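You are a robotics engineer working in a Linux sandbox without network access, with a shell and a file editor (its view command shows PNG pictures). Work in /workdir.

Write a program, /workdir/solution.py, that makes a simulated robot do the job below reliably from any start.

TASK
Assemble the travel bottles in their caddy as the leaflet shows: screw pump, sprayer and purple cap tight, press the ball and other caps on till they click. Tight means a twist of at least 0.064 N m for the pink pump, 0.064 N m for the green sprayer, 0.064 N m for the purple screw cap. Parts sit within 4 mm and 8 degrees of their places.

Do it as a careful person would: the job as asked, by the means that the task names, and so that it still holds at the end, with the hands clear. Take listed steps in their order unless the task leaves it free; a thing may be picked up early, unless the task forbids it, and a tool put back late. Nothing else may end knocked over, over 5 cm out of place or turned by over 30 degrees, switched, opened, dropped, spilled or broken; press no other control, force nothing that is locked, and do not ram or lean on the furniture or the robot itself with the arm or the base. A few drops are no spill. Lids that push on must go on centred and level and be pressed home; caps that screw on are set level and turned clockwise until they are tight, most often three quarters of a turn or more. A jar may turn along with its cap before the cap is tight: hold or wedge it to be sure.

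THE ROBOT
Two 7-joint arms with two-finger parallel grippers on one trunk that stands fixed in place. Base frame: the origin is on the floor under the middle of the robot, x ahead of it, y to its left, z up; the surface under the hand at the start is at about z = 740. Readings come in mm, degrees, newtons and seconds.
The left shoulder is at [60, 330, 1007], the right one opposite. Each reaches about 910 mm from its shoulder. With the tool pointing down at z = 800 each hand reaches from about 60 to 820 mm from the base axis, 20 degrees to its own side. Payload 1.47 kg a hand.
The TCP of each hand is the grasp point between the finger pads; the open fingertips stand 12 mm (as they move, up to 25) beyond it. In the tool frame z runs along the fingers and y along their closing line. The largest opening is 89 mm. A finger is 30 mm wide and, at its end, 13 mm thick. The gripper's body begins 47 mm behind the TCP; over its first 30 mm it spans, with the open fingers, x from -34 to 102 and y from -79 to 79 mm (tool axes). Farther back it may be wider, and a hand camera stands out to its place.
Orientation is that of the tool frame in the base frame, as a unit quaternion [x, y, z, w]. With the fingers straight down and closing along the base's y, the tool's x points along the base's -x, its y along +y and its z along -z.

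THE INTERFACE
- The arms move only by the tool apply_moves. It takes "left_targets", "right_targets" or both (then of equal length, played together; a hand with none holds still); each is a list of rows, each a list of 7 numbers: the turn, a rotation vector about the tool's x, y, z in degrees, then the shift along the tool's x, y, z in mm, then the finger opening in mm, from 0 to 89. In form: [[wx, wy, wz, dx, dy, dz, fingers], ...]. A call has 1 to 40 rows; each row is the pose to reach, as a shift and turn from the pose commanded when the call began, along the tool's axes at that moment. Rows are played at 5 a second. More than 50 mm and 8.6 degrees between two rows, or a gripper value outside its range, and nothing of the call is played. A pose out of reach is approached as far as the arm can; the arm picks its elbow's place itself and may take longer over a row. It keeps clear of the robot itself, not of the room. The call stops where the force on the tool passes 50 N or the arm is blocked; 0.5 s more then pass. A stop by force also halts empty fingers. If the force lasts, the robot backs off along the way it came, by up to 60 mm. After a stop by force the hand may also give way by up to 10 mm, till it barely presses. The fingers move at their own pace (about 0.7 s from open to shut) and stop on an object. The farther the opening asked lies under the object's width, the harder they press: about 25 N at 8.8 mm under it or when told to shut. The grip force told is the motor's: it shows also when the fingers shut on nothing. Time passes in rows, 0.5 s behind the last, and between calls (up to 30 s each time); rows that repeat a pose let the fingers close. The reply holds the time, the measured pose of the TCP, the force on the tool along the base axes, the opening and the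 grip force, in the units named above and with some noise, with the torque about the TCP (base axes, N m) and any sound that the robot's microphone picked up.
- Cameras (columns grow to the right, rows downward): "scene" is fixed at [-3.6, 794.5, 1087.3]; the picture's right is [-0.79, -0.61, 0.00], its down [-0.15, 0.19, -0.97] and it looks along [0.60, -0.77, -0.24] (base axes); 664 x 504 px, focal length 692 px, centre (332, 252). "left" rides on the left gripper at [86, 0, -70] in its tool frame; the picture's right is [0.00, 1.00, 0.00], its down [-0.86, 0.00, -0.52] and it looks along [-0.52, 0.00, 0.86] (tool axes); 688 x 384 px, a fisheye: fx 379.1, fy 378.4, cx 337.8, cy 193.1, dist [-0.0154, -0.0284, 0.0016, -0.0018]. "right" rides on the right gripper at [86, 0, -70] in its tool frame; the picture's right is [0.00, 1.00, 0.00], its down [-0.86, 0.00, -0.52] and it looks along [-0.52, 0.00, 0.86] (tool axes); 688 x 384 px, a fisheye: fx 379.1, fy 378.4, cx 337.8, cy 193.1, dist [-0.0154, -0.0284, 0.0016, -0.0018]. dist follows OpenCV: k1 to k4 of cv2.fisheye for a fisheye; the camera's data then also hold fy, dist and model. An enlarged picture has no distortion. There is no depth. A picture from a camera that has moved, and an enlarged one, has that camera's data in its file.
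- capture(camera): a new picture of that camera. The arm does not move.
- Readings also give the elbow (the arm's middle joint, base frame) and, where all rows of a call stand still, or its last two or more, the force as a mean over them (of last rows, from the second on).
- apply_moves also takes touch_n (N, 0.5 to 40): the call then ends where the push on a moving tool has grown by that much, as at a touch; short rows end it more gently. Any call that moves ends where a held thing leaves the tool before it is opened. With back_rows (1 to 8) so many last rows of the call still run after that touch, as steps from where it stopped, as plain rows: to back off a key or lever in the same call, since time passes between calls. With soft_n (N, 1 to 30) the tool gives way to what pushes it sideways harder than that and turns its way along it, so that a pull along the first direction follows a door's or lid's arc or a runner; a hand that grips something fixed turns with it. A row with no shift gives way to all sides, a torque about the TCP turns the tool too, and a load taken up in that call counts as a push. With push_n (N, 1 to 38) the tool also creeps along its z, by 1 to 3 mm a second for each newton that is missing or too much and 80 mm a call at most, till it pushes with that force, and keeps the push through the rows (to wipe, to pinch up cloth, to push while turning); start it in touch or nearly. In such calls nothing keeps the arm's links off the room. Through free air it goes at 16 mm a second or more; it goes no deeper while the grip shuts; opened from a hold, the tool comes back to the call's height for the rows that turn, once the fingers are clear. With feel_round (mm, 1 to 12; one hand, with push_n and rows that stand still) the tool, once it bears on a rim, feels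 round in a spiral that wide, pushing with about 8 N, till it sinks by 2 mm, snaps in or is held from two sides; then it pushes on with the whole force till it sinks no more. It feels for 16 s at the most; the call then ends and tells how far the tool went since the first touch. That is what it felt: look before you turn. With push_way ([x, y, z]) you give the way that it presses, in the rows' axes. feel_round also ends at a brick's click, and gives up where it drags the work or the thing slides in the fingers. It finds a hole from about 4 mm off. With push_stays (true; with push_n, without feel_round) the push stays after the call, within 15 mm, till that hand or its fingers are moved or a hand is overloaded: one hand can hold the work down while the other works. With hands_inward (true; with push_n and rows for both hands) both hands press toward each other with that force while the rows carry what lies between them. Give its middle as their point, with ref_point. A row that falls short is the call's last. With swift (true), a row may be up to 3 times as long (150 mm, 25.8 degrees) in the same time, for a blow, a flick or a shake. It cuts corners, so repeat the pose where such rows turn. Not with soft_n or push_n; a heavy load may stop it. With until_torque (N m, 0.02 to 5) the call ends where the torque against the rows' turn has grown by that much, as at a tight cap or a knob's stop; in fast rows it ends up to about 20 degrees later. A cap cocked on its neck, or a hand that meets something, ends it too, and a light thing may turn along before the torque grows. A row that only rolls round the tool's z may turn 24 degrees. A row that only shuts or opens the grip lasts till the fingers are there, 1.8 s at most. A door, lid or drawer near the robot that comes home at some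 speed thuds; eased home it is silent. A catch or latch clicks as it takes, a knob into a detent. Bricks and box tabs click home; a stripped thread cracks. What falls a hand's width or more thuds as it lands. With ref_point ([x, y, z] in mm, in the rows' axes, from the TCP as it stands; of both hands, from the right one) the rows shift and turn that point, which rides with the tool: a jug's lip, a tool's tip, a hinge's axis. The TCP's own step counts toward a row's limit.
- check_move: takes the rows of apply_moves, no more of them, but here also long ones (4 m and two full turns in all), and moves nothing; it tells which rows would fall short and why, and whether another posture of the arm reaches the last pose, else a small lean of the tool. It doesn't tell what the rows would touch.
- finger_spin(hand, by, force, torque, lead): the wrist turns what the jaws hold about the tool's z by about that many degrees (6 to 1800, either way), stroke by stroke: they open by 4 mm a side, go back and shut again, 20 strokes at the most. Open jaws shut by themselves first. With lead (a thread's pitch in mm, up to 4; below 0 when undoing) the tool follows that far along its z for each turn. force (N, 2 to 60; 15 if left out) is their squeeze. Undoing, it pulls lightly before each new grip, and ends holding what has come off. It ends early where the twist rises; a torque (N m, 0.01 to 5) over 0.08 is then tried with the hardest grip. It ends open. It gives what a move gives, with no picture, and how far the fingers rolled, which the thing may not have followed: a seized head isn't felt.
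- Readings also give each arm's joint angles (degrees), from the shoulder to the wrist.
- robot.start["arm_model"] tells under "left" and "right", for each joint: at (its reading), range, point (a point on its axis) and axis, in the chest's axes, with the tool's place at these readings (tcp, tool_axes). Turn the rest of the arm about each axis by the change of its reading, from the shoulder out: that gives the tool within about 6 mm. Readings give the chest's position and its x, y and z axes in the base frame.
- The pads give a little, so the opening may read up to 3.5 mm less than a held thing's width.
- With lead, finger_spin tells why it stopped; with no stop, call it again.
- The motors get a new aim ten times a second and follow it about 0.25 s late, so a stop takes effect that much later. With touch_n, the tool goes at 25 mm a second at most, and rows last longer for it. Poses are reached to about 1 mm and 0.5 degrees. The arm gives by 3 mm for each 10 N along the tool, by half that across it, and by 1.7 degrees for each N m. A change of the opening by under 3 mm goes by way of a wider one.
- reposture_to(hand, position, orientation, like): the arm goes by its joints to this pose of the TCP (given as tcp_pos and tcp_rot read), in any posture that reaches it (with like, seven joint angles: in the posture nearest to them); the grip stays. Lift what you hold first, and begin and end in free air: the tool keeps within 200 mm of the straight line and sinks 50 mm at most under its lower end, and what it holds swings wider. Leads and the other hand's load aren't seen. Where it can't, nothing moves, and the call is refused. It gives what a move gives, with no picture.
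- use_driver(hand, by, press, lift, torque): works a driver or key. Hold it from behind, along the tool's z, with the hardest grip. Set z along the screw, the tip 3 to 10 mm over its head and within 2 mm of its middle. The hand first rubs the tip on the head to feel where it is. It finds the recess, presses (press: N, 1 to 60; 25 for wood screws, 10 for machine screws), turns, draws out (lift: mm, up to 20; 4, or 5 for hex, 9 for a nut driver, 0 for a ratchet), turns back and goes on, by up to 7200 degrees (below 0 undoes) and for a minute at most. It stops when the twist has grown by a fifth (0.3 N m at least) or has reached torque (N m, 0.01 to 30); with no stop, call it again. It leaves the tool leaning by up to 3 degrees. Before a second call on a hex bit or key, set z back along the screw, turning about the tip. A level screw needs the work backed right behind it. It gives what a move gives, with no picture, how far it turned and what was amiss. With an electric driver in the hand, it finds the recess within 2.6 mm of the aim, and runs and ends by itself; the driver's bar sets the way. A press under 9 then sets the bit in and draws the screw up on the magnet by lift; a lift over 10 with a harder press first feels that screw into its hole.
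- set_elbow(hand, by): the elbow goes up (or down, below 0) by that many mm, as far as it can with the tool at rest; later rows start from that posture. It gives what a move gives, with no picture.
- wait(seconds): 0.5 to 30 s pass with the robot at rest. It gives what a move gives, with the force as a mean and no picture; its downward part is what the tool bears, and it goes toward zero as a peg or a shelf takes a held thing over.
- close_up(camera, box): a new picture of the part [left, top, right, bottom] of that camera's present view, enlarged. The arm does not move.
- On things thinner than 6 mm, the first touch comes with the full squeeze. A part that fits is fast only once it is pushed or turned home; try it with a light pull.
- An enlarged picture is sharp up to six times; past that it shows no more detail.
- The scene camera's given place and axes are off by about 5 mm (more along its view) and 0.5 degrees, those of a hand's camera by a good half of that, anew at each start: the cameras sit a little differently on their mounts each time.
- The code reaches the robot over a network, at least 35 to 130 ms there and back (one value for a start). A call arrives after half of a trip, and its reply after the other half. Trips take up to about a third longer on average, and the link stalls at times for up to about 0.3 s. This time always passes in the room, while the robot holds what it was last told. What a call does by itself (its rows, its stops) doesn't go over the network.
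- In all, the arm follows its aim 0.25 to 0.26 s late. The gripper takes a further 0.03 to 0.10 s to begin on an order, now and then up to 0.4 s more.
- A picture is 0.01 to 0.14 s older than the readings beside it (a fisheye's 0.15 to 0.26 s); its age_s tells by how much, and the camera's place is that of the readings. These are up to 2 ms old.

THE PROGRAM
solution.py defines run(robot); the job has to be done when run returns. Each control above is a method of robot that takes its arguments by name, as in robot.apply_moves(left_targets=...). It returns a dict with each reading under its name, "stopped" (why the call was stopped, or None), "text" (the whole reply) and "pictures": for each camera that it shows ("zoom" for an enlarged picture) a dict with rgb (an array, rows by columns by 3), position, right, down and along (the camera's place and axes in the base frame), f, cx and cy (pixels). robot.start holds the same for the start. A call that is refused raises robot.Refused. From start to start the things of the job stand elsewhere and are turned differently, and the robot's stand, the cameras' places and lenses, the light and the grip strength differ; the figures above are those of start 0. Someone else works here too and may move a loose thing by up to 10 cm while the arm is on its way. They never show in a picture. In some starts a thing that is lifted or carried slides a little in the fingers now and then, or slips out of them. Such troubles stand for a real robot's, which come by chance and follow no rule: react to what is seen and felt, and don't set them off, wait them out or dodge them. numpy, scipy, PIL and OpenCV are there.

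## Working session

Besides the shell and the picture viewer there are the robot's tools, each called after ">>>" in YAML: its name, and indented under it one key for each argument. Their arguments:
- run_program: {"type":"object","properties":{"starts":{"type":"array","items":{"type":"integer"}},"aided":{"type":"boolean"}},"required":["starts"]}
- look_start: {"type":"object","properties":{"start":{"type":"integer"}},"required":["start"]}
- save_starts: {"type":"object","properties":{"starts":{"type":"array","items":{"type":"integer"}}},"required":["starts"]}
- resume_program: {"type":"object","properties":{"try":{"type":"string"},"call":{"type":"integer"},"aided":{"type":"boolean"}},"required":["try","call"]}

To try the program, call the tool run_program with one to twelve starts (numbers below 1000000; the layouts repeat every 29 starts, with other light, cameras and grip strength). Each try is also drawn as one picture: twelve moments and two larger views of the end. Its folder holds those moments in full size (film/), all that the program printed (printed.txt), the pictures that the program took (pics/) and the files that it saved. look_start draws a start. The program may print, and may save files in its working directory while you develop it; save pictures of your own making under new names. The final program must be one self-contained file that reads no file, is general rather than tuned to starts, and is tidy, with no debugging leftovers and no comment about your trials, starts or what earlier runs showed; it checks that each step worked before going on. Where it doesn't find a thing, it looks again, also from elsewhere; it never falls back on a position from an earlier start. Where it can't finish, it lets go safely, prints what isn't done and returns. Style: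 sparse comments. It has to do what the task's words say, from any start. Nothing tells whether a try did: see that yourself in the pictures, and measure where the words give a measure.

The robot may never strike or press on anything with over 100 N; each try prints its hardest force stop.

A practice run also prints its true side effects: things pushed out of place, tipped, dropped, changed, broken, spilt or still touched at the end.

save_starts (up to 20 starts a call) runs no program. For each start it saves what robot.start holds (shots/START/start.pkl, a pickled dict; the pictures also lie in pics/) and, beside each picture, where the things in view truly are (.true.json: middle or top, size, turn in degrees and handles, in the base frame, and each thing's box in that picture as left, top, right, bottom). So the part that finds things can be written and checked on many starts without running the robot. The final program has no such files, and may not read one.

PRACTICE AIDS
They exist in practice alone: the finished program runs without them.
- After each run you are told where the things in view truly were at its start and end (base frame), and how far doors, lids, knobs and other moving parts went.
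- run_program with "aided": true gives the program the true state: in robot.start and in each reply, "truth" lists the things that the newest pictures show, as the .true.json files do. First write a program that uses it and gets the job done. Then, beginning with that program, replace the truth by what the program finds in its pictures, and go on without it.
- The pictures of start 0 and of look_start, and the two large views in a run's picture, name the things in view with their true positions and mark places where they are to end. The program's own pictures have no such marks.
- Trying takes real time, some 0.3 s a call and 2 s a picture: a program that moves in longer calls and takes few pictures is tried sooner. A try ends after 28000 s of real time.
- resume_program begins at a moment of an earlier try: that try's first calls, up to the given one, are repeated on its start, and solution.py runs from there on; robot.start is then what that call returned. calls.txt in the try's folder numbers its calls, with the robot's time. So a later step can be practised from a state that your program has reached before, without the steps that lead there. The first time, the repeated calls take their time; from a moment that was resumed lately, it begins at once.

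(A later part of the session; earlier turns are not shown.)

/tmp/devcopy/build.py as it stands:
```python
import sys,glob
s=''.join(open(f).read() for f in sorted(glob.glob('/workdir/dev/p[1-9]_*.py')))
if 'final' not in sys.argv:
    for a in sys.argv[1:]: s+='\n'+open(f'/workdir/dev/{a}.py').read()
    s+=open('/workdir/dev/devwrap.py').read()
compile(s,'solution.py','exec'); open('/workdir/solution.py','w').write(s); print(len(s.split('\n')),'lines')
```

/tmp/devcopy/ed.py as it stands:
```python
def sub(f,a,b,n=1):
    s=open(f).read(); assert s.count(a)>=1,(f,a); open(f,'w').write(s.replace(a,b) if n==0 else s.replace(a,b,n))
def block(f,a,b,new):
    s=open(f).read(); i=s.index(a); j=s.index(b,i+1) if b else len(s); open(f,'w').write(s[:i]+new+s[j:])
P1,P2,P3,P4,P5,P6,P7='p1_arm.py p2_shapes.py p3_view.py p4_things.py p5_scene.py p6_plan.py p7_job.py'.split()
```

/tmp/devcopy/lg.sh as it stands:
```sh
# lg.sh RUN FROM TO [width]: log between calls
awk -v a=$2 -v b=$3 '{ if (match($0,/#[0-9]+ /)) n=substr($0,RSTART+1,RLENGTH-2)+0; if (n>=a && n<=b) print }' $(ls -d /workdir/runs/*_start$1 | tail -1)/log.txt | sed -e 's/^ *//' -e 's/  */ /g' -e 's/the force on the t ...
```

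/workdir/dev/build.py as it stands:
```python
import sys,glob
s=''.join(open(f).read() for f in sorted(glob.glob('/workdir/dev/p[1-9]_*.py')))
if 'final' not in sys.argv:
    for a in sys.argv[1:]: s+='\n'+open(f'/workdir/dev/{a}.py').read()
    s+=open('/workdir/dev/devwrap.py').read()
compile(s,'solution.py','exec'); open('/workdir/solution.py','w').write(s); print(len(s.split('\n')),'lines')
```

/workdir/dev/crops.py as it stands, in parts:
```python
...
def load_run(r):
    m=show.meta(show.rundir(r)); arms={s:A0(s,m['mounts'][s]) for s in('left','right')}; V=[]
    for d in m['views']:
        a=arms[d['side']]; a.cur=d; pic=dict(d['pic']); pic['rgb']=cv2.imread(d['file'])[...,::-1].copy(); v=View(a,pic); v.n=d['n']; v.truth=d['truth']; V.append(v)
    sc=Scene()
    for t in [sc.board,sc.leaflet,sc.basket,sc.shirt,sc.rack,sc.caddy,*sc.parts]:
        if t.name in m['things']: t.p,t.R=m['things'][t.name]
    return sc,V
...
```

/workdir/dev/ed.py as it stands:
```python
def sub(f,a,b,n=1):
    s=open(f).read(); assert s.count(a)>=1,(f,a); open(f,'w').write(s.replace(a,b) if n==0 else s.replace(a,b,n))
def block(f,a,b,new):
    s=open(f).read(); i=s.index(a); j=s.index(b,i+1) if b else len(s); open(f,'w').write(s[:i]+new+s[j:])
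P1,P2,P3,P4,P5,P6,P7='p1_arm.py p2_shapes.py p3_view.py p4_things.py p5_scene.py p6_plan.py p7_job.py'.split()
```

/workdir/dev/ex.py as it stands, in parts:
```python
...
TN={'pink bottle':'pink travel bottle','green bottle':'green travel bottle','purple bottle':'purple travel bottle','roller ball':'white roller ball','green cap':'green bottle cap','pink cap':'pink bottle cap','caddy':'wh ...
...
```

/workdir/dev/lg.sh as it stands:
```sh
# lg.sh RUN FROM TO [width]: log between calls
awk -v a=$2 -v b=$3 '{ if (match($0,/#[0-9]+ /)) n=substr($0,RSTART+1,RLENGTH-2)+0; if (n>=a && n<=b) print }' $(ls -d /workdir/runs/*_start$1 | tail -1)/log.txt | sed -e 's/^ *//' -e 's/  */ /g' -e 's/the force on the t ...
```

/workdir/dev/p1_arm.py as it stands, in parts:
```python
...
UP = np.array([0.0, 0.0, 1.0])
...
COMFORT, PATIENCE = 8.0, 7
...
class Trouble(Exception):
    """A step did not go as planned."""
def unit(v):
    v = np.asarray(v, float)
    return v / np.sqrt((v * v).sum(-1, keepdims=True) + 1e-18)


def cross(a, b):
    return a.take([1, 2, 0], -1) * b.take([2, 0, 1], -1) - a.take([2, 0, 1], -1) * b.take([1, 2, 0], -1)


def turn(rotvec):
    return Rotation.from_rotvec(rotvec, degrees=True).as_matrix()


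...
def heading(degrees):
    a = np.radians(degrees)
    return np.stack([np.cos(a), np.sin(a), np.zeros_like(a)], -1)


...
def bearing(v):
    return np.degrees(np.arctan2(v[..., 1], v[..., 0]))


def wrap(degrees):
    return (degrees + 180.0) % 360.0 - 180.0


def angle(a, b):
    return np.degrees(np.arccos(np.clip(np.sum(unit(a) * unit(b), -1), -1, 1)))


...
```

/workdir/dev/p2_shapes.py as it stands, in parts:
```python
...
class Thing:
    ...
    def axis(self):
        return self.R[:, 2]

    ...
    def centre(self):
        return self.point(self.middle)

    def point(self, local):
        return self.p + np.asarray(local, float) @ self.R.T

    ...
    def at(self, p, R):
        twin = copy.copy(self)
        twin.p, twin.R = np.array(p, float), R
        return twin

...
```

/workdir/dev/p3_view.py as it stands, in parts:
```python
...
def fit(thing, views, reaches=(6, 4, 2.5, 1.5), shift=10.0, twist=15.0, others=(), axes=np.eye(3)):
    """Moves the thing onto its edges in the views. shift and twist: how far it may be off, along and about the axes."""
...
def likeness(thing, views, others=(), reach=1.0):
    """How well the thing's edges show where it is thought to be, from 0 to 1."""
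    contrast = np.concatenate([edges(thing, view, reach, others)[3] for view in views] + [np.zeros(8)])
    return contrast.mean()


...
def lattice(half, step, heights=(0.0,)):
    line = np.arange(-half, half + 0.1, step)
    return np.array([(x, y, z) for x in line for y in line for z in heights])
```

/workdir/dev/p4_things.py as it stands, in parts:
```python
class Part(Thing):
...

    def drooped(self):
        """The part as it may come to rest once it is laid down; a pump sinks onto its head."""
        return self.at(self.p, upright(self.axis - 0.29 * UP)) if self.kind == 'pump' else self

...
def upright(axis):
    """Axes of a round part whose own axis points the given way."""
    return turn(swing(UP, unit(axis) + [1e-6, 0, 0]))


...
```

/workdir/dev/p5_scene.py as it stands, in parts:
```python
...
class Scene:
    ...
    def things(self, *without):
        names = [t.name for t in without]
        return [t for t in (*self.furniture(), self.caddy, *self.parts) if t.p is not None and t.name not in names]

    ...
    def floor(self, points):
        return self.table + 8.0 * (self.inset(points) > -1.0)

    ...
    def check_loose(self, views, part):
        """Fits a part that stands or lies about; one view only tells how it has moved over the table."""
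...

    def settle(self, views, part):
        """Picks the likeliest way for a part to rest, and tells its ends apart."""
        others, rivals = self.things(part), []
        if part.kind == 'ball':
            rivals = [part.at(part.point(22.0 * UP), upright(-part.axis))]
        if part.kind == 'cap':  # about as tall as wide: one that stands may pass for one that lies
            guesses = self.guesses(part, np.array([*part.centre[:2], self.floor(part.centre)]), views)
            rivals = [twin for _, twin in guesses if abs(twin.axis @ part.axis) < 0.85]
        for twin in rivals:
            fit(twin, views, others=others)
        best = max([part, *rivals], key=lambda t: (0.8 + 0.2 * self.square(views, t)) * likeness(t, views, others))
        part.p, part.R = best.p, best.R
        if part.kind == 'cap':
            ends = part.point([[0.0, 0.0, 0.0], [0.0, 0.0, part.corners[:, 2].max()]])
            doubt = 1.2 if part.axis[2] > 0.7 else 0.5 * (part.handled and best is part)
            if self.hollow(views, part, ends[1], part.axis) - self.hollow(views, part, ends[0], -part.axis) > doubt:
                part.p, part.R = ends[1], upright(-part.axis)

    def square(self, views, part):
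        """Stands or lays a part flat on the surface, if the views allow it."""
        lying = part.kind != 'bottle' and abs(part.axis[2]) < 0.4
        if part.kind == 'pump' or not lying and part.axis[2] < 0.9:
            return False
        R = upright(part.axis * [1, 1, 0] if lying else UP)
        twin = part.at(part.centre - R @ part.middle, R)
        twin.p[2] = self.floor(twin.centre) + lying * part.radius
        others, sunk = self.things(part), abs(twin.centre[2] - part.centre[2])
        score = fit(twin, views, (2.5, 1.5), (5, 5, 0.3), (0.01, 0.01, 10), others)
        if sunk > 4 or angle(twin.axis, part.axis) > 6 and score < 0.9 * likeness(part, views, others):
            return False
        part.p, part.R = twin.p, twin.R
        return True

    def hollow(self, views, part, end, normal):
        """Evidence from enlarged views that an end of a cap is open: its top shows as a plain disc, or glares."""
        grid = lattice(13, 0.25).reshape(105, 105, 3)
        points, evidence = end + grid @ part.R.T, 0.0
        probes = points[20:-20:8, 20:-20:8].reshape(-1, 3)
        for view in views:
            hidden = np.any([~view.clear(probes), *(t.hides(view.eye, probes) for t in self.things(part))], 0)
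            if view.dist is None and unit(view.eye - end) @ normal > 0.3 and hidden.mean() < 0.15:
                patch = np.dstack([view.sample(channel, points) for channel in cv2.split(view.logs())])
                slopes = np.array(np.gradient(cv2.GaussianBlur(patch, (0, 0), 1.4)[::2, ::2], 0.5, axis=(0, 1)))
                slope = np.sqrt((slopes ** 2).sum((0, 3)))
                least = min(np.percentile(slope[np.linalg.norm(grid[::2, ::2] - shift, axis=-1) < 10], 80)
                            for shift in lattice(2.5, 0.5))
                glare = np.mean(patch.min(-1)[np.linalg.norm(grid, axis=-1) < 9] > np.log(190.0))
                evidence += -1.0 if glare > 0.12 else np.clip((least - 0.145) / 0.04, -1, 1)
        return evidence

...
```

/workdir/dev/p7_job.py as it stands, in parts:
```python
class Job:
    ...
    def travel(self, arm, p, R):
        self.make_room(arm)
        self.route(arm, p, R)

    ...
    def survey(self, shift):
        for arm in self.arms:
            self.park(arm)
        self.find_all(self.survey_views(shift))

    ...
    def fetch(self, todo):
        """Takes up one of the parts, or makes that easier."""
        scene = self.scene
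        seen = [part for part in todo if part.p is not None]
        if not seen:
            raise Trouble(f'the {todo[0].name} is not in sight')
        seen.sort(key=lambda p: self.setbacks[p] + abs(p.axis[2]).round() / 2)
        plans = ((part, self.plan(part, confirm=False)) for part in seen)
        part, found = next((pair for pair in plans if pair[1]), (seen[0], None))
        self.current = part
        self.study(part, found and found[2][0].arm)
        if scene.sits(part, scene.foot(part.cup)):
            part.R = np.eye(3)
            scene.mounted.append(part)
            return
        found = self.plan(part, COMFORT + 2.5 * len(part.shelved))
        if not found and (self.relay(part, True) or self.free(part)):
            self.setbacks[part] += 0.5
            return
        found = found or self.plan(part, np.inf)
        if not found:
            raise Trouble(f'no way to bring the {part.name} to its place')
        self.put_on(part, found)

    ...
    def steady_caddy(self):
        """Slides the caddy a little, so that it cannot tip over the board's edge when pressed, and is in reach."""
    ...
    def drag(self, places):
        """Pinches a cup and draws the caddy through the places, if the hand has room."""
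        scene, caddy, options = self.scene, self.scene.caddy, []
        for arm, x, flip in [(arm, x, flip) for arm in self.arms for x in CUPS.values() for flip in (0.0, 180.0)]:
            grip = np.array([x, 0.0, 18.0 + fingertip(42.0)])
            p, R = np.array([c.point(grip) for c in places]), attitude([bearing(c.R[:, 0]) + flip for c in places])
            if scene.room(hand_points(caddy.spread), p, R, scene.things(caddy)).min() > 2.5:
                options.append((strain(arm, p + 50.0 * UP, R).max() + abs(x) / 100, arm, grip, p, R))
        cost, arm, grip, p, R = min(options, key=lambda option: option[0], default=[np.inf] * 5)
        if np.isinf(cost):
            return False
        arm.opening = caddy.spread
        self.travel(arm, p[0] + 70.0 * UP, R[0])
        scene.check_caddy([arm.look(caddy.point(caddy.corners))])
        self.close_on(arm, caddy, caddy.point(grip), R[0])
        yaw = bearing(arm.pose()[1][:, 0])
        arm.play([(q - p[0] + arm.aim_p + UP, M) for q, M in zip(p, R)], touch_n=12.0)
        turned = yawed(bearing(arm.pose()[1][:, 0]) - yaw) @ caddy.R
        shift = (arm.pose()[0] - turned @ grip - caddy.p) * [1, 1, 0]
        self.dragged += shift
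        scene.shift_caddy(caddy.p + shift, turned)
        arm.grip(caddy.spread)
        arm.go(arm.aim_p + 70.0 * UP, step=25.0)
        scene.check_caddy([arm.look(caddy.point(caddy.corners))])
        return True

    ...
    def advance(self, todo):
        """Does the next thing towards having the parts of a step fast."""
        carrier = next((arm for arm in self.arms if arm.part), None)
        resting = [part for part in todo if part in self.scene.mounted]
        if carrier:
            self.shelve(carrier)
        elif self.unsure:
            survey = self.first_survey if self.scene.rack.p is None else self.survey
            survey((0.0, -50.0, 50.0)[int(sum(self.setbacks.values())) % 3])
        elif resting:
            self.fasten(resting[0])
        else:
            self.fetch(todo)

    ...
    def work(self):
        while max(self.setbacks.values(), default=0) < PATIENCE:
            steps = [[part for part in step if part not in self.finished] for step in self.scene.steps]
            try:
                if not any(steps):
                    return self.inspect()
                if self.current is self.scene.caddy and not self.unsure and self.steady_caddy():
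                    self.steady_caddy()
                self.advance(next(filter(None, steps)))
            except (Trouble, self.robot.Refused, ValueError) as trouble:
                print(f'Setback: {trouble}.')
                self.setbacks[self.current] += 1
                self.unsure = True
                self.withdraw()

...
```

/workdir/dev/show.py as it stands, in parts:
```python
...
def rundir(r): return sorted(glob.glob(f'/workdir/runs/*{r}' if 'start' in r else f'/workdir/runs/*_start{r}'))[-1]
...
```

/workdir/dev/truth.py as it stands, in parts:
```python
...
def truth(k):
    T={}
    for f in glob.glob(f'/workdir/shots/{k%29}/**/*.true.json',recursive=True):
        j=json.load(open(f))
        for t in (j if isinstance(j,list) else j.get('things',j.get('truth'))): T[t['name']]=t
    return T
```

```bash
cd /workdir/dev; python3 - <<'E'
from ed import *
sub(P7,"""                if self.current is self.scene.caddy and not self.unsure and self.steady_caddy():
                    self.steady_caddy()
""","")
sub(P7,"""            survey((0.0, -50.0, 50.0)[int(sum(self.setbacks.values())) % 3])
""","""            survey((0.0, -50.0, 50.0)[int(sum(self.setbacks.values())) % 3])
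            if self.setbacks[self.scene.caddy] < PATIENCE - 2 and self.steady_caddy():
                self.steady_caddy()
""")
sub(P7,"""        arm.opening = caddy.spread
        self.travel(arm, p[0] + 70.0 * UP, R[0])
""","""        self.current, arm.opening = caddy, caddy.spread
        self.travel(arm, p[0] + 70.0 * UP, R[0])
""")
sub(P7,"""        if not seen:
            raise Trouble(f'the {todo[0].name} is not in sight')
""","""        if not seen:
            self.current = todo[0]
            raise Trouble(f'the {todo[0].name} is not in sight')
""")
E
python3 build.py; grep -n "def advance" -A18 p7_job.py; cat devwrap.py | head -80
```

```text
2060 lines
633:    def advance(self, todo):
634-        """Does the next thing towards having the parts of a step fast."""
635-        carrier = next((arm for arm in self.arms if arm.part), None)
636-        resting = [part for part in todo if part in self.scene.mounted]
637-        if carrier:
638-            self.shelve(carrier)
639-        elif self.unsure:
640-            survey = self.first_survey if self.scene.rack.p is None else self.survey
641-            survey((0.0, -50.0, 50.0)[int(sum(self.setbacks.values())) % 3])
642-            if self.setbacks[self.scene.caddy] < PATIENCE - 2 and self.steady_caddy():
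643-                self.steady_caddy()
644-        elif resting:
645-            self.fasten(resting[0])
646-        else:
647-            self.fetch(todo)
648-
649-    def inspect(self):
650-        """A last look at the top of each bottle."""
651-        scene = self.scene


# ======== development only ========
import pickle as _pk, time as _t, traceback as _tb, json as _js
np.set_printoptions(precision=1, suppress=True, linewidth=200)
_L = open('log.txt', 'w', buffering=1); _S = dict(depth=0, n=0, truth={}, views=[], quiet=0)
_TN = {'pink bottle': 'pink travel bottle', 'green bottle': 'green travel bottle', 'purple bottle': 'purple travel bottle', 'roller ball': 'white roller ball', 'green cap': 'green bottle cap', 'pink cap': 'pink bottle cap', 'caddy': 'white bottle caddy', 'rack': 'wooden pump rack', 'board': 'blue felt board'}
def LOG(*a): print(' ' * _S['depth'] + ' '.join(str(x) for x in a), file=_L)
def _short(x):
    if isinstance(x, Thing): return x.name
    if isinstance(x, Arm): return x.side
    if isinstance(x, (float, np.floating)): return '%.2f' % x
    if isinstance(x, np.ndarray): return str(x) if x.shape == (3,) else ('yaw%.0f/lean%.0f' % (yaw_and_lean(x)[0], angle(x[:, 2], -UP)) if x.shape == (3, 3) else '')
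    if isinstance(x, (list, tuple)): return '(' + ','.join(_short(v) for v in x[:4]) + ')'
    if isinstance(x, Stances): return x.arm.side
    if isinstance(x, View): return 'v%d' % x.n
    return str(x)[:60] if isinstance(x, (int, str, bool, np.integer, np.bool_)) or x is None else ''
def _trace(cls, names):
    for name in names:
        if not hasattr(cls, name): continue
        def wrap_(f, name=name):
            def g(self, *a, **k):
                LOG('>', name, *[_short(x) for x in a]); _S['depth'] += 1; t = _t.process_time()
                if name in ('find_parts', 'find_furniture', 'find_board', 'find_rack_'): _S['quiet'] += 1
                try:
                    r = f(self, *a, **k)
                    if r is not None or _t.process_time() - t > 1: LOG('=', name, _short(r), 'cpu %.1f' % (_t.process_time() - t))
                    return r
                except Trouble as e:
                    if not getattr(e, 'told', 0): e.told = 1; LOG('!! TROUBLE', e); print('TROUBLE', _S['n'], e)
                    raise
                finally:
                    _S['depth'] -= 1
                    if name in ('find_parts', 'find_furniture', 'find_board', 'find_rack_'): _S['quiet'] -= 1
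                    if name == 'find_parts':
                        for q in self.things(): LOG('   found', q.name, _where(q))
            return g
        setattr(cls, name, wrap_(getattr(cls, name)))
_trace(Job, [n for n in vars(Job) if not n.startswith('_') and n not in 'call follow clear_path low_ways high_ways mouth together parking park travel make_room taking seating shortfall handiest top_grip surroundings balance work advance'.split()])
_trace(Scene, 'find_parts find_furniture find_board find_caddy check_caddy check_mounted check_loose'.split())
def _where(q):
    s = 'p%s tilt %.1f az %.0f' % (q.p, angle(q.axis, UP), bearing(q.axis) if angle(q.axis, UP) > 3 else bearing(q.R[:, 0]))
    t = _S['truth'].get(_TN.get(q.name, q.name))
    if t and q.name not in ('board','leaflet','basket','shirt'):
        z = {'caddy': 14, 'rack': 32, 'roller ball': 10.5}.get(q.name, 38 if 'bottle' in q.name else (q.corners[:, 2].min() + q.corners[:, 2].max()) / 2)
        s += ' ERR%s truetilt %s' % (q.point([0, 0, z]) - t['centre'], t['tilt'])
    return s
_fit = fit
def fit(thing, views, *a, **k):
    c = thing.centre; r = _fit(thing, views, *a, **k)
    if not _S['quiet']:
        LOG('fit', thing.name, [v.n for v in views], 'like %.2f' % r, 'moved', thing.centre - c, _where(thing))
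        others = k.get('others', a[3] if len(a) > 3 else ())
        for v in views:
            if v.dist is None: v.marks.append(v.project(thing.outline(v, others)[0]).astype(np.float16))
    return r
_vi = View.__init__
def _view(self, arm, picture):
    _vi(self, arm, picture); self.n = _S['n']; self.marks = []
    _S['views'].append(dict(n=self.n, side=arm.side, pose=arm.pose(), width=arm.reading('width'), marks=self.marks, truth=dict(_S['truth']),
                            pic={k: v for k, v in picture.items() if k != 'rgb'}))
View.__init__ = _view
class _Robot:
    def __init__(s, robot):
        s.robot, s.start, s.Refused = robot, robot.start, robot.Refused
    def __getattr__(s, name):
        def f(**k):
            _S['n'] += 1
            try: r = getattr(s.robot, name)(**k)
            except s.Refused as e: LOG('#%d' % _S['n'], name, 'REFUSED', e); raise
            for t in r.get('truth') or []: _S['truth'][t['name']] = t
            extra = [l[:260] for l in r['text'].split('\n') if l and not l.startswith(('left_', 'right_', 'chest', 'time', 'left joints', 'right joints'))]
            sides = [h for h in ('left', 'right') if h + '_targets' in k]
            opts = {a: v for a, v in k.items() if 'targets' not in a and a != 'push_way'}
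            if name == 'check_move':
                if 'fall short' in r['text']: LOG('#%d' % _S['n'], 'check', extra)
            elif sides:
                h = sides[0]
                LOG('#%d' % _S['n'], h[0], len(k[h + '_targets']), opts or '', 't%.0f' % r['time'], np.array(r[h + '_tcp_pos']), 'F', np.array(r[h + '_contact_force']), 'Tz', r[h + '_ft_torque'][2],
                    'w', r[h + '_width'], 'g', r[h + '_gripper_force'], 'j', np.array(r[h + '_joint angles']).round().astype(int), extra or '')
```

>>> run_program:
  starts: [304,305,306]
  aided: true

```text
start 304: the program ran to its end; ended at 862 s after 674 calls; force stops 0; side effects: none; picture: runs/037_start304/film.png
truly, at the start (base frame, mm): white bottle caddy middle [510.0, 132.0, 762.0], turned 177.0 degrees; pink travel bottle middle [471.0, 323.0, 786.0], turned 164.0 degrees; green travel bottle middle [566.0, 296.0, 786.0], turned -53.0 degrees; purple travel bottle middle [312.0, 447.0, 757.0], turned 3.0 degrees; pink pump middle [344.0, 140.0, 765.0], turned -106.0 degrees; pink bottle cap middle [264.0, -83.0, 754.0], turned -160.0 degrees; green sprayer middle [327.0, 10.0, 766.0], turned 177.0 degrees; green bottle cap middle [357.0, 198.0, 761.0], turned -49.0 degrees; white roller ball middle [520.0, 25.0, 769.0], turned -90.0 degrees; purple screw cap middle [353.0, -94.0, 763.0], turned 112.0 degrees; wooden pump rack middle [520.0, -51.0, 780.0], turned -90.0 degrees; blue felt board middle [435.0, 110.0, 744.0], turned -90.0 degrees; folded lilac t-shirt middle [469.0, -384.0, 769.0], turned -89.0 degrees; folded lilac t-shirt middle [486.0, -379.0, 749.0], turned -91.0 degrees
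truly, at the end (base frame, mm): white bottle caddy middle [521.0, 130.0, 762.0], turned 169.0 degrees; pink travel bottle middle [580.0, 118.0, 790.0], turned 137.0 degrees; green travel bottle middle [521.0, 130.0, 790.0], turned -95.0 degrees; purple travel bottle middle [462.0, 142.0, 790.0], turned -117.0 degrees; pink pump middle [580.0, 118.0, 810.0], turned -2.0 degrees; pink bottle cap middle [580.0, 118.0, 847.0], turned -163.0 degrees; green sprayer middle [521.0, 130.0, 809.0], turned -171.0 degrees; green bottle cap middle [521.0, 130.0, 846.0], turned -63.0 degrees; white roller ball middle [462.0, 142.0, 832.0], turned -72.0 degrees; purple screw cap middle [462.0, 142.0, 832.0], turned 164.0 degrees; lilac t-shirt middle [548.0, 598.0, 788.0]; white washing basket middle [525.0, 590.0, 785.0], turned 180.0 degrees; folded lilac t-shirt middle [469.0, -384.0, 769.0], turned -89.0 degrees; folded lilac t-shirt middle [486.0, -379.0, 749.0], turned -91.0 degrees
All parts are in place and fast.
finished 9 calls 674 sim 861.9 cpu 98

start 305: the program ran to its end; ended at 1112 s after 879 calls; force stops 0; side effects: none; picture: runs/037_start305/film.png
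truly, at the start (base frame, mm): white bottle caddy middle [569.0, 142.0, 762.0], turned 75.0 degrees; pink travel bottle middle [356.0, -64.0, 786.0], turned 162.0 degrees; green travel bottle middle [349.0, 97.0, 786.0], turned -97.0 degrees; purple travel bottle middle [482.0, 160.0, 786.0], turned 112.0 degrees; pink pump middle [309.0, -280.0, 765.0], turned -121.0 degrees; pink bottle cap middle [620.0, -295.0, 752.0], turned -90.0 degrees; green sprayer middle [517.0, -413.0, 758.0], turned 119.0 degrees; green bottle cap middle [479.0, -281.0, 761.0], turned 172.0 degrees; white roller ball middle [541.0, -165.0, 769.0], turned -93.0 degrees; purple screw cap middle [502.0, -19.0, 763.0], turned 48.0 degrees; wooden pump rack middle [538.0, -241.0, 780.0], turned -93.0 degrees; blue felt board middle [460.0, -77.0, 744.0], turned -93.0 degrees; folded lilac t-shirt middle [469.0, -584.0, 769.0], turned -89.0 degrees; folded lilac t-shirt middle [486.0, -579.0, 749.0], turned -91.0 degrees; lilac t-shirt middle [547.0, 398.0, 788.0]; white washing basket middle [525.0, 390.0, 785.0], turned -180.0 degrees
truly, at the end (base frame, mm): white bottle caddy middle [581.0, 124.0, 762.0], turned 75.0 degrees; pink travel bottle middle [566.0, 66.0, 790.0], turned 155.0 degrees; green travel bottle middle [581.0, 124.0, 790.0], turned -130.0 degrees; purple travel bottle middle [596.0, 181.0, 790.0], turned 71.0 degrees; pink pump middle [566.0, 66.0, 810.0], turned 28.0 degrees; pink bottle cap middle [566.0, 66.0, 847.0], turned -109.0 degrees; green sprayer middle [581.0, 124.0, 809.0], turned -92.0 degrees; green bottle cap middle [581.0, 124.0, 846.0], turned -153.0 degrees; purple screw cap middle [596.0, 181.0, 832.0], turned 82.0 degrees; lilac t-shirt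 middle [547.0, 398.0, 788.0]; white washing basket middle [525.0, 390.0, 785.0], turned -180.0 degrees; folded lilac t-shirt middle [469.0, -584.0, 769.0], turned -89.0 degrees; folded lilac t-shirt middle [486.0, -579.0, 749.0], turned -91.0 degrees
TROUBLE 740 the pink cap is not where it was
Setback: the pink cap is not where it was.
All parts are in place and fast.
finished 9 calls 879 sim 1112.3 cpu 141

start 306: the program ran to its end; ended at 933 s after 718 calls; force stops 0; side effects: none; picture: runs/037_start306/film.png
truly, at the start (base frame, mm): white bottle caddy middle [405.0, -40.0, 762.0], turned -90.0 degrees; pink travel bottle middle [327.0, 238.0, 786.0], turned -83.0 degrees; green travel bottle middle [517.0, -53.0, 786.0], turned -127.0 degrees; purple travel bottle middle [526.0, 200.0, 786.0], turned 67.0 degrees; pink pump middle [337.0, -266.0, 761.0], turned -62.0 degrees; pink bottle cap middle [444.0, -200.0, 762.0], turned -8.0 degrees; green sprayer middle [609.0, -99.0, 758.0], turned -137.0 degrees; green bottle cap middle [594.0, -272.0, 753.0], turned -159.0 degrees; white roller ball middle [520.0, -125.0, 769.0], turned -90.0 degrees; purple screw cap middle [330.0, -148.0, 763.0], turned -10.0 degrees; blue felt board middle [435.0, -40.0, 744.0], turned -90.0 degrees; wooden pump rack middle [520.0, -201.0, 780.0], turned -90.0 degrees; travel bottle leaflet middle [769.0, 29.0, 873.0], turned -97.0 degrees; folded lilac t-shirt middle [469.0, -534.0, 769.0], turned -89.0 degrees; folded lilac t-shirt middle [486.0, -529.0, 749.0], turned -91.0 degrees
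truly, at the end (base frame, mm): white bottle caddy middle [411.0, -39.0, 762.0], turned -91.0 degrees; pink travel bottle middle [412.0, 21.0, 790.0], turned -105.0 degrees; green travel bottle middle [411.0, -39.0, 790.0], turned -136.0 degrees; purple travel bottle middle [410.0, -100.0, 790.0], turned 23.0 degrees; pink pump middle [412.0, 21.0, 810.0], turned -122.0 degrees; pink bottle cap middle [412.0, 21.0, 847.0], turned -25.0 degrees; green sprayer middle [411.0, -39.0, 809.0], turned -146.0 degrees; green bottle cap middle [411.0, -39.0, 846.0], turned -110.0 degrees; white roller ball middle [410.0, -100.0, 832.0], turned -90.0 degrees; purple screw cap middle [410.0, -100.0, 832.0], turned -52.0 degrees; lilac t-shirt middle [548.0, 448.0, 788.0]; white washing basket middle [525.0, 440.0, 785.0], turned 180.0 degrees; folded lilac t-shirt middle [469.0, -534.0, 769.0], turned -89.0 degrees; folded lilac t-shirt middle [486.0, -529.0, 749.0], turned -91.0 degrees
All parts are in place and fast.
finished 9 calls 718 sim 933.1 cpu 94
```

```bash
cd /workdir/dev; bash lg.sh 305 715 790 230 | grep -v '^#' | head -60
```

```text
> verify right green cap
> check_mounted (v717) green cap
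> check_caddy (v717) green (green cap)
fit caddy [717] like 0.54 moved [ 0.3 0.3 -0. ] p[579.3 121.8 747.3] tilt 0.0 az 74 ERR[-0.7 -0.2 -0.7] truetilt 0
fit green bottle [717] like 0.42 moved [ 0.6 -0. -0. ] p[579.4 122. 751.3] tilt 0.0 az -0 ERR[-0.6 -0. -0.7] truetilt 0
fit green cap [717] like 0.50 moved [-0.1 0. -1.3] p[579.3 122. 832.5] tilt 0.1 az 0 ERR[-0.7 0. -0.5] truetilt 0
fit green cap [717] like 0.50 moved [-0.1 0. -1.3] p[579.3 122. 832.5] tilt 0.1 az 0 ERR[-0.7 0. -0.5] truetilt 0
= check_mounted 81.22 cpu 0.4
= verify 81.22 cpu 0.5
= put_on None cpu 3.1
= fetch None cpu 9.2
> fetch (pink cap)
> plan pink cap
= plan None cpu 5.9
> study pink cap None
> examine right pink cap 
> route right [ 640.2 -317.3 877.3] yaw-41/lean15
> route right [ 550. -299.2 864.3] yaw-109/lean30
= examine (v722,v726) cpu 0.4
> check_loose (v722,v726) pink cap
fit pink cap [722, 726] like 0.27 moved [-1.7 -0.9 0.9] p[ 629.7 -292.3 747.2] tilt 65.5 az -162 ERR[-2.5 -1.2 1. ] truetilt 90
fit pink cap [722, 726] like 0.34 moved [-0.4 -0.7 1.1] p[ 619.5 -293.4 738.7] tilt 16.0 az -117 ERR[-2.3 -1.8 0.1] truetilt 90
fit pink cap [722, 726] like 0.52 moved [-0.7 1.3 -2.2] p[ 604.3 -295.3 753.3] tilt 93.2 az 3 ERR[-1.8 0.4 0.5] truetilt 90
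fit pink cap [722, 726] like 0.42 moved [-0.2 2. 0.5] p[ 618.9 -287.8 740.7] tilt 31.8 az -101 ERR[-2.5 -0.1 0.6] truetilt 90
> plan pink cap 8.00
= plan (2.00,201,(right,right)) cpu 2.2
> put_on pink cap (2.00,201,(right,right))
> examine right pink cap 
> route right [558.7 31. 953.7] yaw-29/lean15
> route right [529.3 68.4 953.7] yaw16/lean15
= examine (v732,v736) cpu 0.4
> check_caddy (v732,v736) pink
fit caddy [732, 736] like 0.57 moved [-0.7 0.2 0. ] p[578.7 121.9 747.3] tilt 0.0 az 75 ERR[-1.3 -0. -0.7] truetilt 0
fit pink bottle [732, 736] like 0.61 moved [-0.6 0.1 0. ] p[562.1 64.5 751.3] tilt 0.0 az -0 ERR[-0.9 -0.5 -0.7] truetilt 0
> take pink cap (2.00,201,(right,right))
> route right [ 625.7 -303.3 830.6] yaw66/lean13
> check_loose (v740) pink cap
fit pink cap [740] like 0.16 moved [-1. 3.4 -0. ] p[ 617.6 -284.3 740.7] tilt 31.8 az -98 ERR[-3.4 3.4 0.6] truetilt 90
!! TROUBLE the pink cap is not where it was
> withdraw
> rise left
> rise right
> way_out right [ 0. 0. 70.]
= way_out (([ 626.6 -304.2 848.3],yaw66/lean13),([ 626.6 -304.2 865.8],yaw66/lean13),([ 626.6 -304.2 883.3],yaw66/lean13),([ 626.6 -304.2 900.8],yaw66/lean13)) cpu 0.1
> survey 50.00
> route right [ 300. -600. 1060.] yaw-48/lean0
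> survey_views 50.00
= survey_views (v749,v751,v755,v757) cpu 0.2
> find_all (v749,v751,v755,v757)
fit rack [751, 774, 762, 769, 757] like 0.68 moved [ 0.4 -0.1 0. ] p[ 538.3 -240.4 747.3] tilt 0.0 az -93 ERR[-0.7 0.6 -0.7] truetilt 0
> find_caddy (v749,v751,v755,v757)
> check_caddy (v749,v772,v760,v755)
fit caddy [749, 772, 760, 755, 767, 757] like 0.46 moved [ 0.4 0.3 -0. ] p[579.6 122.2 747.3] tilt 0.0 az 74 ERR[-0.4 0.2 -0.7] truetilt 0
= find_caddy None cpu 1.7
> find_parts (v749,v751,v755,v757) (pink cap)
= find_parts None cpu 1.0
found leaflet p[ 680.8 -129.7 739.3] tilt 0.0 az 4
found basket p[524.9 389. 739.3] tilt 0.0 az -0
found shirt p[ 463.7 -580. 739.3] tilt 0.0 az -1
found rack p[ 538.3 -240.4 747.3] tilt 0.0 az -93 ERR[-0.7 0.6 -0.7] truetilt 0
```

```bash
cd /workdir/dev; python3 show.py 3 420 s305 722 726 740; cat t_caps3.py; ls -t t_*.py | head; ls ../runs | tail -30
```

```text
import pickle
exec(open('crops.py').read().split("if __name__")[0])
for r in '150 152 155 160 170 171 172 173'.split():
    sc,V=load_run(r); M={v.n:v for v in V}
    for c in pickle.load(open(show.rundir(r)+'/caps.pkl','rb')):
        part=next(p for p in sc.parts if p.name==c['name']).at(c['p'],c['R'])
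        t=truth(int(r))[TN.get(part.name,part.name)]
        good=abs(wrap(bearing(part.axis)-(t['yaw']-90)))<90
        H=part.corners[:,2].max()
        if not good: part.p,part.R=part.point([0,0,H]),upright(-part.axis)
        ends=part.point([[0,0,0],[0,0,H]]); vs=[M[n] for n in c['views']]; sv=best_views(V[:12],part.centre,sc.furniture(),8)
        print(r,part.name[:6],'close %.2f %.2f'%(sc.hollow(vs,part,ends[0],-part.axis),sc.hollow(vs,part,ends[1],part.axis)),'survey %.2f %.2f'%(sc.hollow(sv,part,ends[0],-part.axis),sc.hollow(sv,part,ends[1],part.axis)))
    for part in sc.parts:
        if part.kind=='cap' and abs(part.axis[2])>.9:
            H=part.corners[:,2].max(); ends=part.point([[0,0,0],[0,0,H]]);sv=best_views(V[:12],part.centre,sc.furniture(),8)
            print('    standing',part.name,part.axis[2].round(),'survey %.2f %.2f'%(sc.hollow(sv,part,ends[0],-part.axis),sc.hollow(sv,part,ends[1],part.axis)))
t_touch.py
t_first2.py
t_first.py
t_ways.py
t_loop2.py
t_loop.py
t_out.py
t_held5.py
t_held4.py
t_cal2.py
032_start286
032_start287
032_start289
033_start242
033_start277
033_start282
034_start237
034_start279
034_start283
034_start285
034_start286
034_start289
035_start290
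035_start291
035_start314
036_start292
036_start293
036_start294
036_start295
036_start296
036_start297
036_start298
036_start299
036_start300
036_start301
036_start302
036_start303
037_start304
037_start305
037_start306
```

View /workdir/dev/v.png

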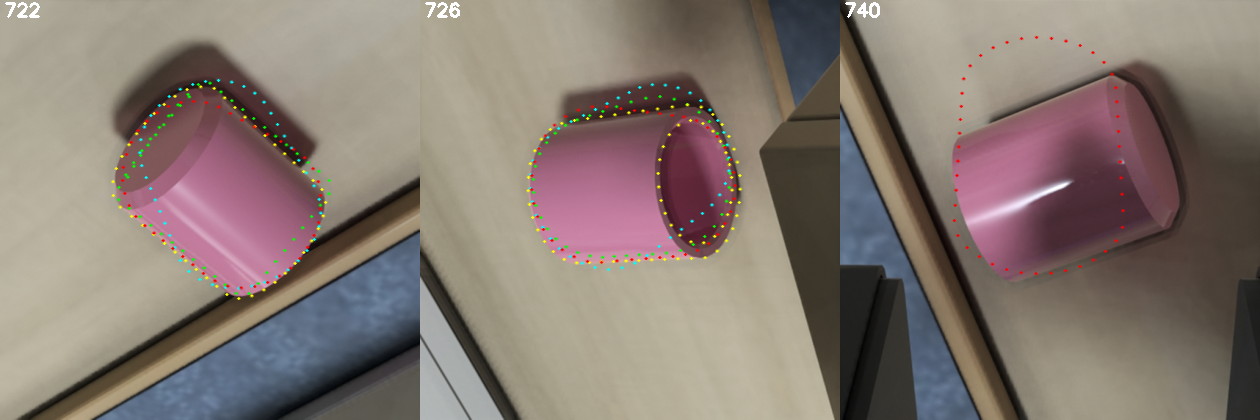

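```bash
cd /workdir/dev; python3 - <<'E'
from ed import *
block(P5,"    def settle(self, views, part):","    def square(self, views, part):",'''    def settle(self, views, part):
        """Picks the likeliest way for a part to rest, and tells its ends apart."""
        others, rivals, before = self.things(part), [], part.axis
        if part.kind == 'ball':
            rivals = [part.flipped()]
        if part.kind == 'cap':  # about as tall as wide: one that stands may pass for one that lies
            guesses = self.guesses(part, np.array([*part.centre[:2], self.floor(part.centre)]), views)
            rivals = [twin.flipped() if twin.axis @ before < -0.85 else twin for _, twin in guesses]
        for twin in rivals:
            fit(twin, views, others=others)
        best = max([part, *rivals], key=lambda t: (0.8 + 0.2 * self.square(views, t)) * likeness(t, views, others))
        if part.kind == 'cap':
            other = best.flipped()
            doubt = 1.2 if best.axis[2] > 0.7 else 0.5 * (part.handled and best.axis @ before > 0.85)
            if self.hollow(views, other) - self.hollow(views, best) > doubt:
                best = other
        part.p, part.R = best.p, best.R

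''')
sub(P5,'''    def hollow(self, views, part, end, normal):
        """Evidence from enlarged views that an end of a cap is open: its top shows as a plain disc, or glares."""
        grid = lattice(13, 0.25).reshape(105, 105, 3)
        points, evidence = end + grid @ part.R.T, 0.0
''','''    def hollow(self, views, part):
        """Evidence from enlarged views that a cap's lower end is the open one: a top is a plain disc, or glares."""
        grid = lattice(13, 0.25).reshape(105, 105, 3)
        points, evidence = part.point(grid), 0.0
''')
sub(P5,"unit(view.eye - end) @ normal > 0.3","unit(part.p - view.eye) @ part.axis > 0.3")
sub(P4,'''    def drooped(self):''','''    def flipped(self):
        """The part in the same place, end for end."""
        height = 2 * self.middle[2] if self.kind == 'ball' else self.corners[:, 2].max()
        return self.at(self.point(height * UP), upright(-self.axis))

    def drooped(self):''')
E
cat crops.py | head -40; grep -n "def upright" -A3 p4_things.py
```

```text
exec(open('/workdir/dev/ex.py').read())
import show
class A0:
    def __init__(s,side,m): s.side=side; s.mount,s.cast=m; s.cur=None
    def pose(s): return s.cur['pose']
    def reading(s,n): return s.cur['width']
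def load_run(r):
    m=show.meta(show.rundir(r)); arms={s:A0(s,m['mounts'][s]) for s in('left','right')}; V=[]
    for d in m['views']:
        a=arms[d['side']]; a.cur=d; pic=dict(d['pic']); pic['rgb']=cv2.imread(d['file'])[...,::-1].copy(); v=View(a,pic); v.n=d['n']; v.truth=d['truth']; V.append(v)
    sc=Scene()
    for t in [sc.board,sc.leaflet,sc.basket,sc.shirt,sc.rack,sc.caddy,*sc.parts]:
        if t.name in m['things']: t.p,t.R=m['things'][t.name]
    return sc,V
if __name__=='__main__':
    ims=[]
    for a in sys.argv[1:]:
        r,name=a.split(':'); sc,V=load_run(r); name=name.replace('_',' '); c=np.array(truth(int(r.split('start')[-1]))[TN.get(name,name)]['centre'])
        vs=sorted([v for v in V[2:] if v.clear(c[None])[0]],key=lambda v:v.pixel_size(c))[:4]
        for v in vs: ims.append(draw(v,[t for t in sc.things() if t.name in(name,'leaflet','shirt','basket')],3,crop=(c,90),size=340))
        ims+=[ims[-1]*0]*(4-len(vs))
    cat('/workdir/dev/v.png',ims,4,1)
120:def upright(axis):
121-    """Axes of a round part whose own axis points the given way."""
122-    return turn(swing(UP, unit(axis) + [1e-6, 0, 0]))
123-
```

```bash
cd /workdir/dev; python3 - <<'E'
from ed import *
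sub(P4,'''        height = 2 * self.middle[2] if self.kind == 'ball' else self.corners[:, 2].max()
        return self.at(self.point(height * UP), upright(-self.axis))
''','''        return self.at(self.point(self.corners[:, 2].max() * UP), upright(-self.axis))
''')
E
cat ex.py | head -30; sed -n 1,25p show.py
cat > t_settle.py <<'E'
import re,glob
exec(open('crops.py').read().split("if __name__")[0])
rng=np.random.default_rng(1)
for r in sys.argv[1:]:
    d=show.rundir(r); sc,V=load_run(r); M={v.n:v for v in V}
    base={t.name:(t.p,t.R) for t in sc.things()}
    L=open(d+'/log.txt').read().split('\n')
    for i,l in enumerate(L):
        m=re.search(r'> check_loose \(v(\d+),v(\d+)\) (.*cap)$',l)
        if not m: continue
        vs=[M[int(m[1])],M[int(m[2])]]; name=m[3]; part=next(p for p in sc.parts if p.name==name)
        t=vs[1].truth.get(TN.get(name,name))
        if not t: continue
        for q in sc.parts: q.p=None
        c=np.array(t['centre'],float)
        if np.linalg.norm(cross(unit(c-vs[0].eye),vs[0].R[:,2]*0+unit(vs[0].p+130*vs[0].R[:,2]-vs[0].eye)))>.15: continue
        lying=abs(t['tilt']-90)<20
        f=re.search(r'tilt ([\d.]+) az (-?\d+)',L[i+1]); tl,az=float(f[1]),float(f[2])
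        ax0=np.cos(np.radians(tl))*UP+np.sin(np.radians(tl))*heading(az)
        out=[]
        for k in range(3):
            ax=ax0 if k==0 else turn(unit(rng.normal(size=3))*30)@ax0
            part.R=upright(ax); part.p=c-part.R@part.middle+(k>0)*rng.normal(size=3)*1.5; part.handled=False
            try: sc.check_loose(vs,part); ok=''
            except Trouble: ok='!'
            out.append('%s t%.0f a%.0f e%.1f'%(ok,angle(part.axis,UP),bearing(part.axis),np.linalg.norm(part.point(part.corners[:,2].max()/2*UP)-c)))
        print(r,name[:6],m[1],'true t%s a%.0f'%(t['tilt'],wrap(t['yaw']-90)),'|',' | '.join(out),flush=True)
E
export OMP_NUM_THREADS=1 OPENBLAS_NUM_THREADS=1; (python3 t_settle.py s305 s304 s306 s292 s293 s294 s295 s296 s297 > o0.txt 2>&1 & python3 t_settle.py s298 s299 s300 s301 s302 s303 s290 s291 s314 > o1.txt 2>&1; wait); cat o0.txt o1.txt
```

```text
import sys,time,glob
for f in sorted(glob.glob('/workdir/dev/p[1-9]_*.py')): exec(compile(open(f).read(),f,'exec'))
exec(open('/workdir/dev/fake.py').read())
np.set_printoptions(precision=2,suppress=True,linewidth=200)
def draw(v,things,scale=1,others=(),crop=None,size=None):
    im=cv2.resize(v.rgb[...,::-1],None,fx=scale,fy=scale,interpolation=cv2.INTER_CUBIC)
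    for t in things:
        P,N,C=t.outline(v,others)
        for u in v.project(P): cv2.circle(im,tuple((((u+.5)*scale-.5)*16).astype(int).tolist()),14,(0,0,255) if 'pink' not in t.name else (0,255,255),-1,cv2.LINE_AA,4)
    if crop is not None:
        c=((v.project(crop[0])+.5)*scale); h=int(crop[1]/v.pixel_size(crop[0])*scale)
        im=cv2.getRectSubPix(im,(2*h,2*h),(float(c[0]),float(c[1])))
        if size: im=cv2.resize(im,(size,size),interpolation=cv2.INTER_AREA if 2*h>size else cv2.INTER_CUBIC)
    return im
def prep(run):
    V,arms=views(View,run); T={}
    for v in V: T.update(v.truth)
    S=[v for v in V if v.tag in('survey','start')]
    for a in arms.values(): a.cast=colour_cast([v for v in S if v.arm is a])
    b=T['blue felt board']; board=make_board().at([*b['centre'][:2],748],turn([0,0,b['yaw']]))
    calibrate(list(arms.values()),S,board)
    for v in V: v.place()
    return V,S,arms,T,board
TN={'pink bottle':'pink travel bottle','green bottle':'green travel bottle','purple bottle':'purple travel bottle','roller ball':'white roller ball','green cap':'green bottle cap','pink cap':'pink bottle cap','caddy':'white bottle caddy','rack':'wooden pump rack','board':'blue felt board'}
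def mid(t): return t.point((t.corners.min(0)+t.corners.max(0))/2) if t.name!='roller ball' else t.point([0,0,10.5])
def from_truth(part,T,views):
    t=T[TN.get(part.name,part.name)]; m=(part.corners.min(0)+part.corners.max(0))/2; best=None
    for s in((1,-1) if t['tilt']>5 else (1,)):
        a=np.cos(np.radians(t['tilt']))*UP+np.sin(np.radians(t['tilt']))*heading(np.array(t['yaw']+90.*s)); R=upright(a)
        q=part.at(np.array(t['centre'])-R@m,R); sc=fit(q,views)
import sys,pickle,glob,cv2,numpy as np
sys.path.insert(0,'/workdir/dev'); from cat import cat
def rundir(r): return sorted(glob.glob(f'/workdir/runs/*{r}' if 'start' in r else f'/workdir/runs/*_start{r}'))[-1]
def meta(d):
    m=pickle.load(open(d+'/meta.pkl','rb')); files=sorted((f for f in glob.glob(d+'/pics/*.png') if 'scene' not in f),key=lambda f:(int(f.split('/')[-1].split('_')[0]),f))
    assert len(files)==len(m['views']),(len(files),len(m['views']))
    for v,f in zip(m['views'],files): v['file']=f
    return m
if __name__=='__main__':
    ims=[]; d=None
    for a in sys.argv[3:]:
        if a.startswith('s'): d=rundir(a[1:] if 'start' not in a else a[1:]); M={v['n']:v for v in meta(d)['views']}; continue
        n=int(a); im=cv2.imread(M[n]['file']); s=int(sys.argv[2])/max(im.shape[:2]); im=cv2.resize(im,None,fx=s,fy=s,interpolation=cv2.INTER_AREA if s<1 else cv2.INTER_CUBIC)
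        marks=M[n]['marks']
        for k,m in enumerate(marks):
            for u in m.astype(float): cv2.circle(im,tuple((((u+.5)*s-.5)*16).astype(int).tolist()),14,[(0,0,255),(0,255,255),(255,255,0),(0,255,0)][(len(marks)-1-k)%4],-1,cv2.LINE_AA,4)
        cv2.putText(im,a,(4,16),0,.6,(255,255,255),2); ims.append(im)
    cat('/workdir/dev/v.png',ims,int(sys.argv[1]),1)
Traceback (most recent call last):
  File "/workdir/dev/t_settle.py", line 5, in <module>
    d=show.rundir(r); sc,V=load_run(r); M={v.n:v for v in V}
  File "/workdir/dev/show.py", line 3, in rundir
    def rundir(r): return sorted(glob.glob(f'/workdir/runs/*{r}' if 'start' in r else f'/workdir/runs/*_start{r}'))[-1]
                          ~~~~~~~~~~~~~~~~~~~~~~~~~~~~~~~~~~~~~~~~~~~~~~~~~~~~~~~~~~~~~~~~~~~~~~~~~~~~~~~~~~~~~~~~~^^^^
IndexError: list index out of range
Traceback (most recent call last):
  File "/workdir/dev/t_settle.py", line 5, in <module>
    d=show.rundir(r); sc,V=load_run(r); M={v.n:v for v in V}
  File "/workdir/dev/show.py", line 3, in rundir
    def rundir(r): return sorted(glob.glob(f'/workdir/runs/*{r}' if 'start' in r else f'/workdir/runs/*_start{r}'))[-1]
                          ~~~~~~~~~~~~~~~~~~~~~~~~~~~~~~~~~~~~~~~~~~~~~~~~~~~~~~~~~~~~~~~~~~~~~~~~~~~~~~~~~~~~~~~~~^^^^
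IndexError: list index out of range
```

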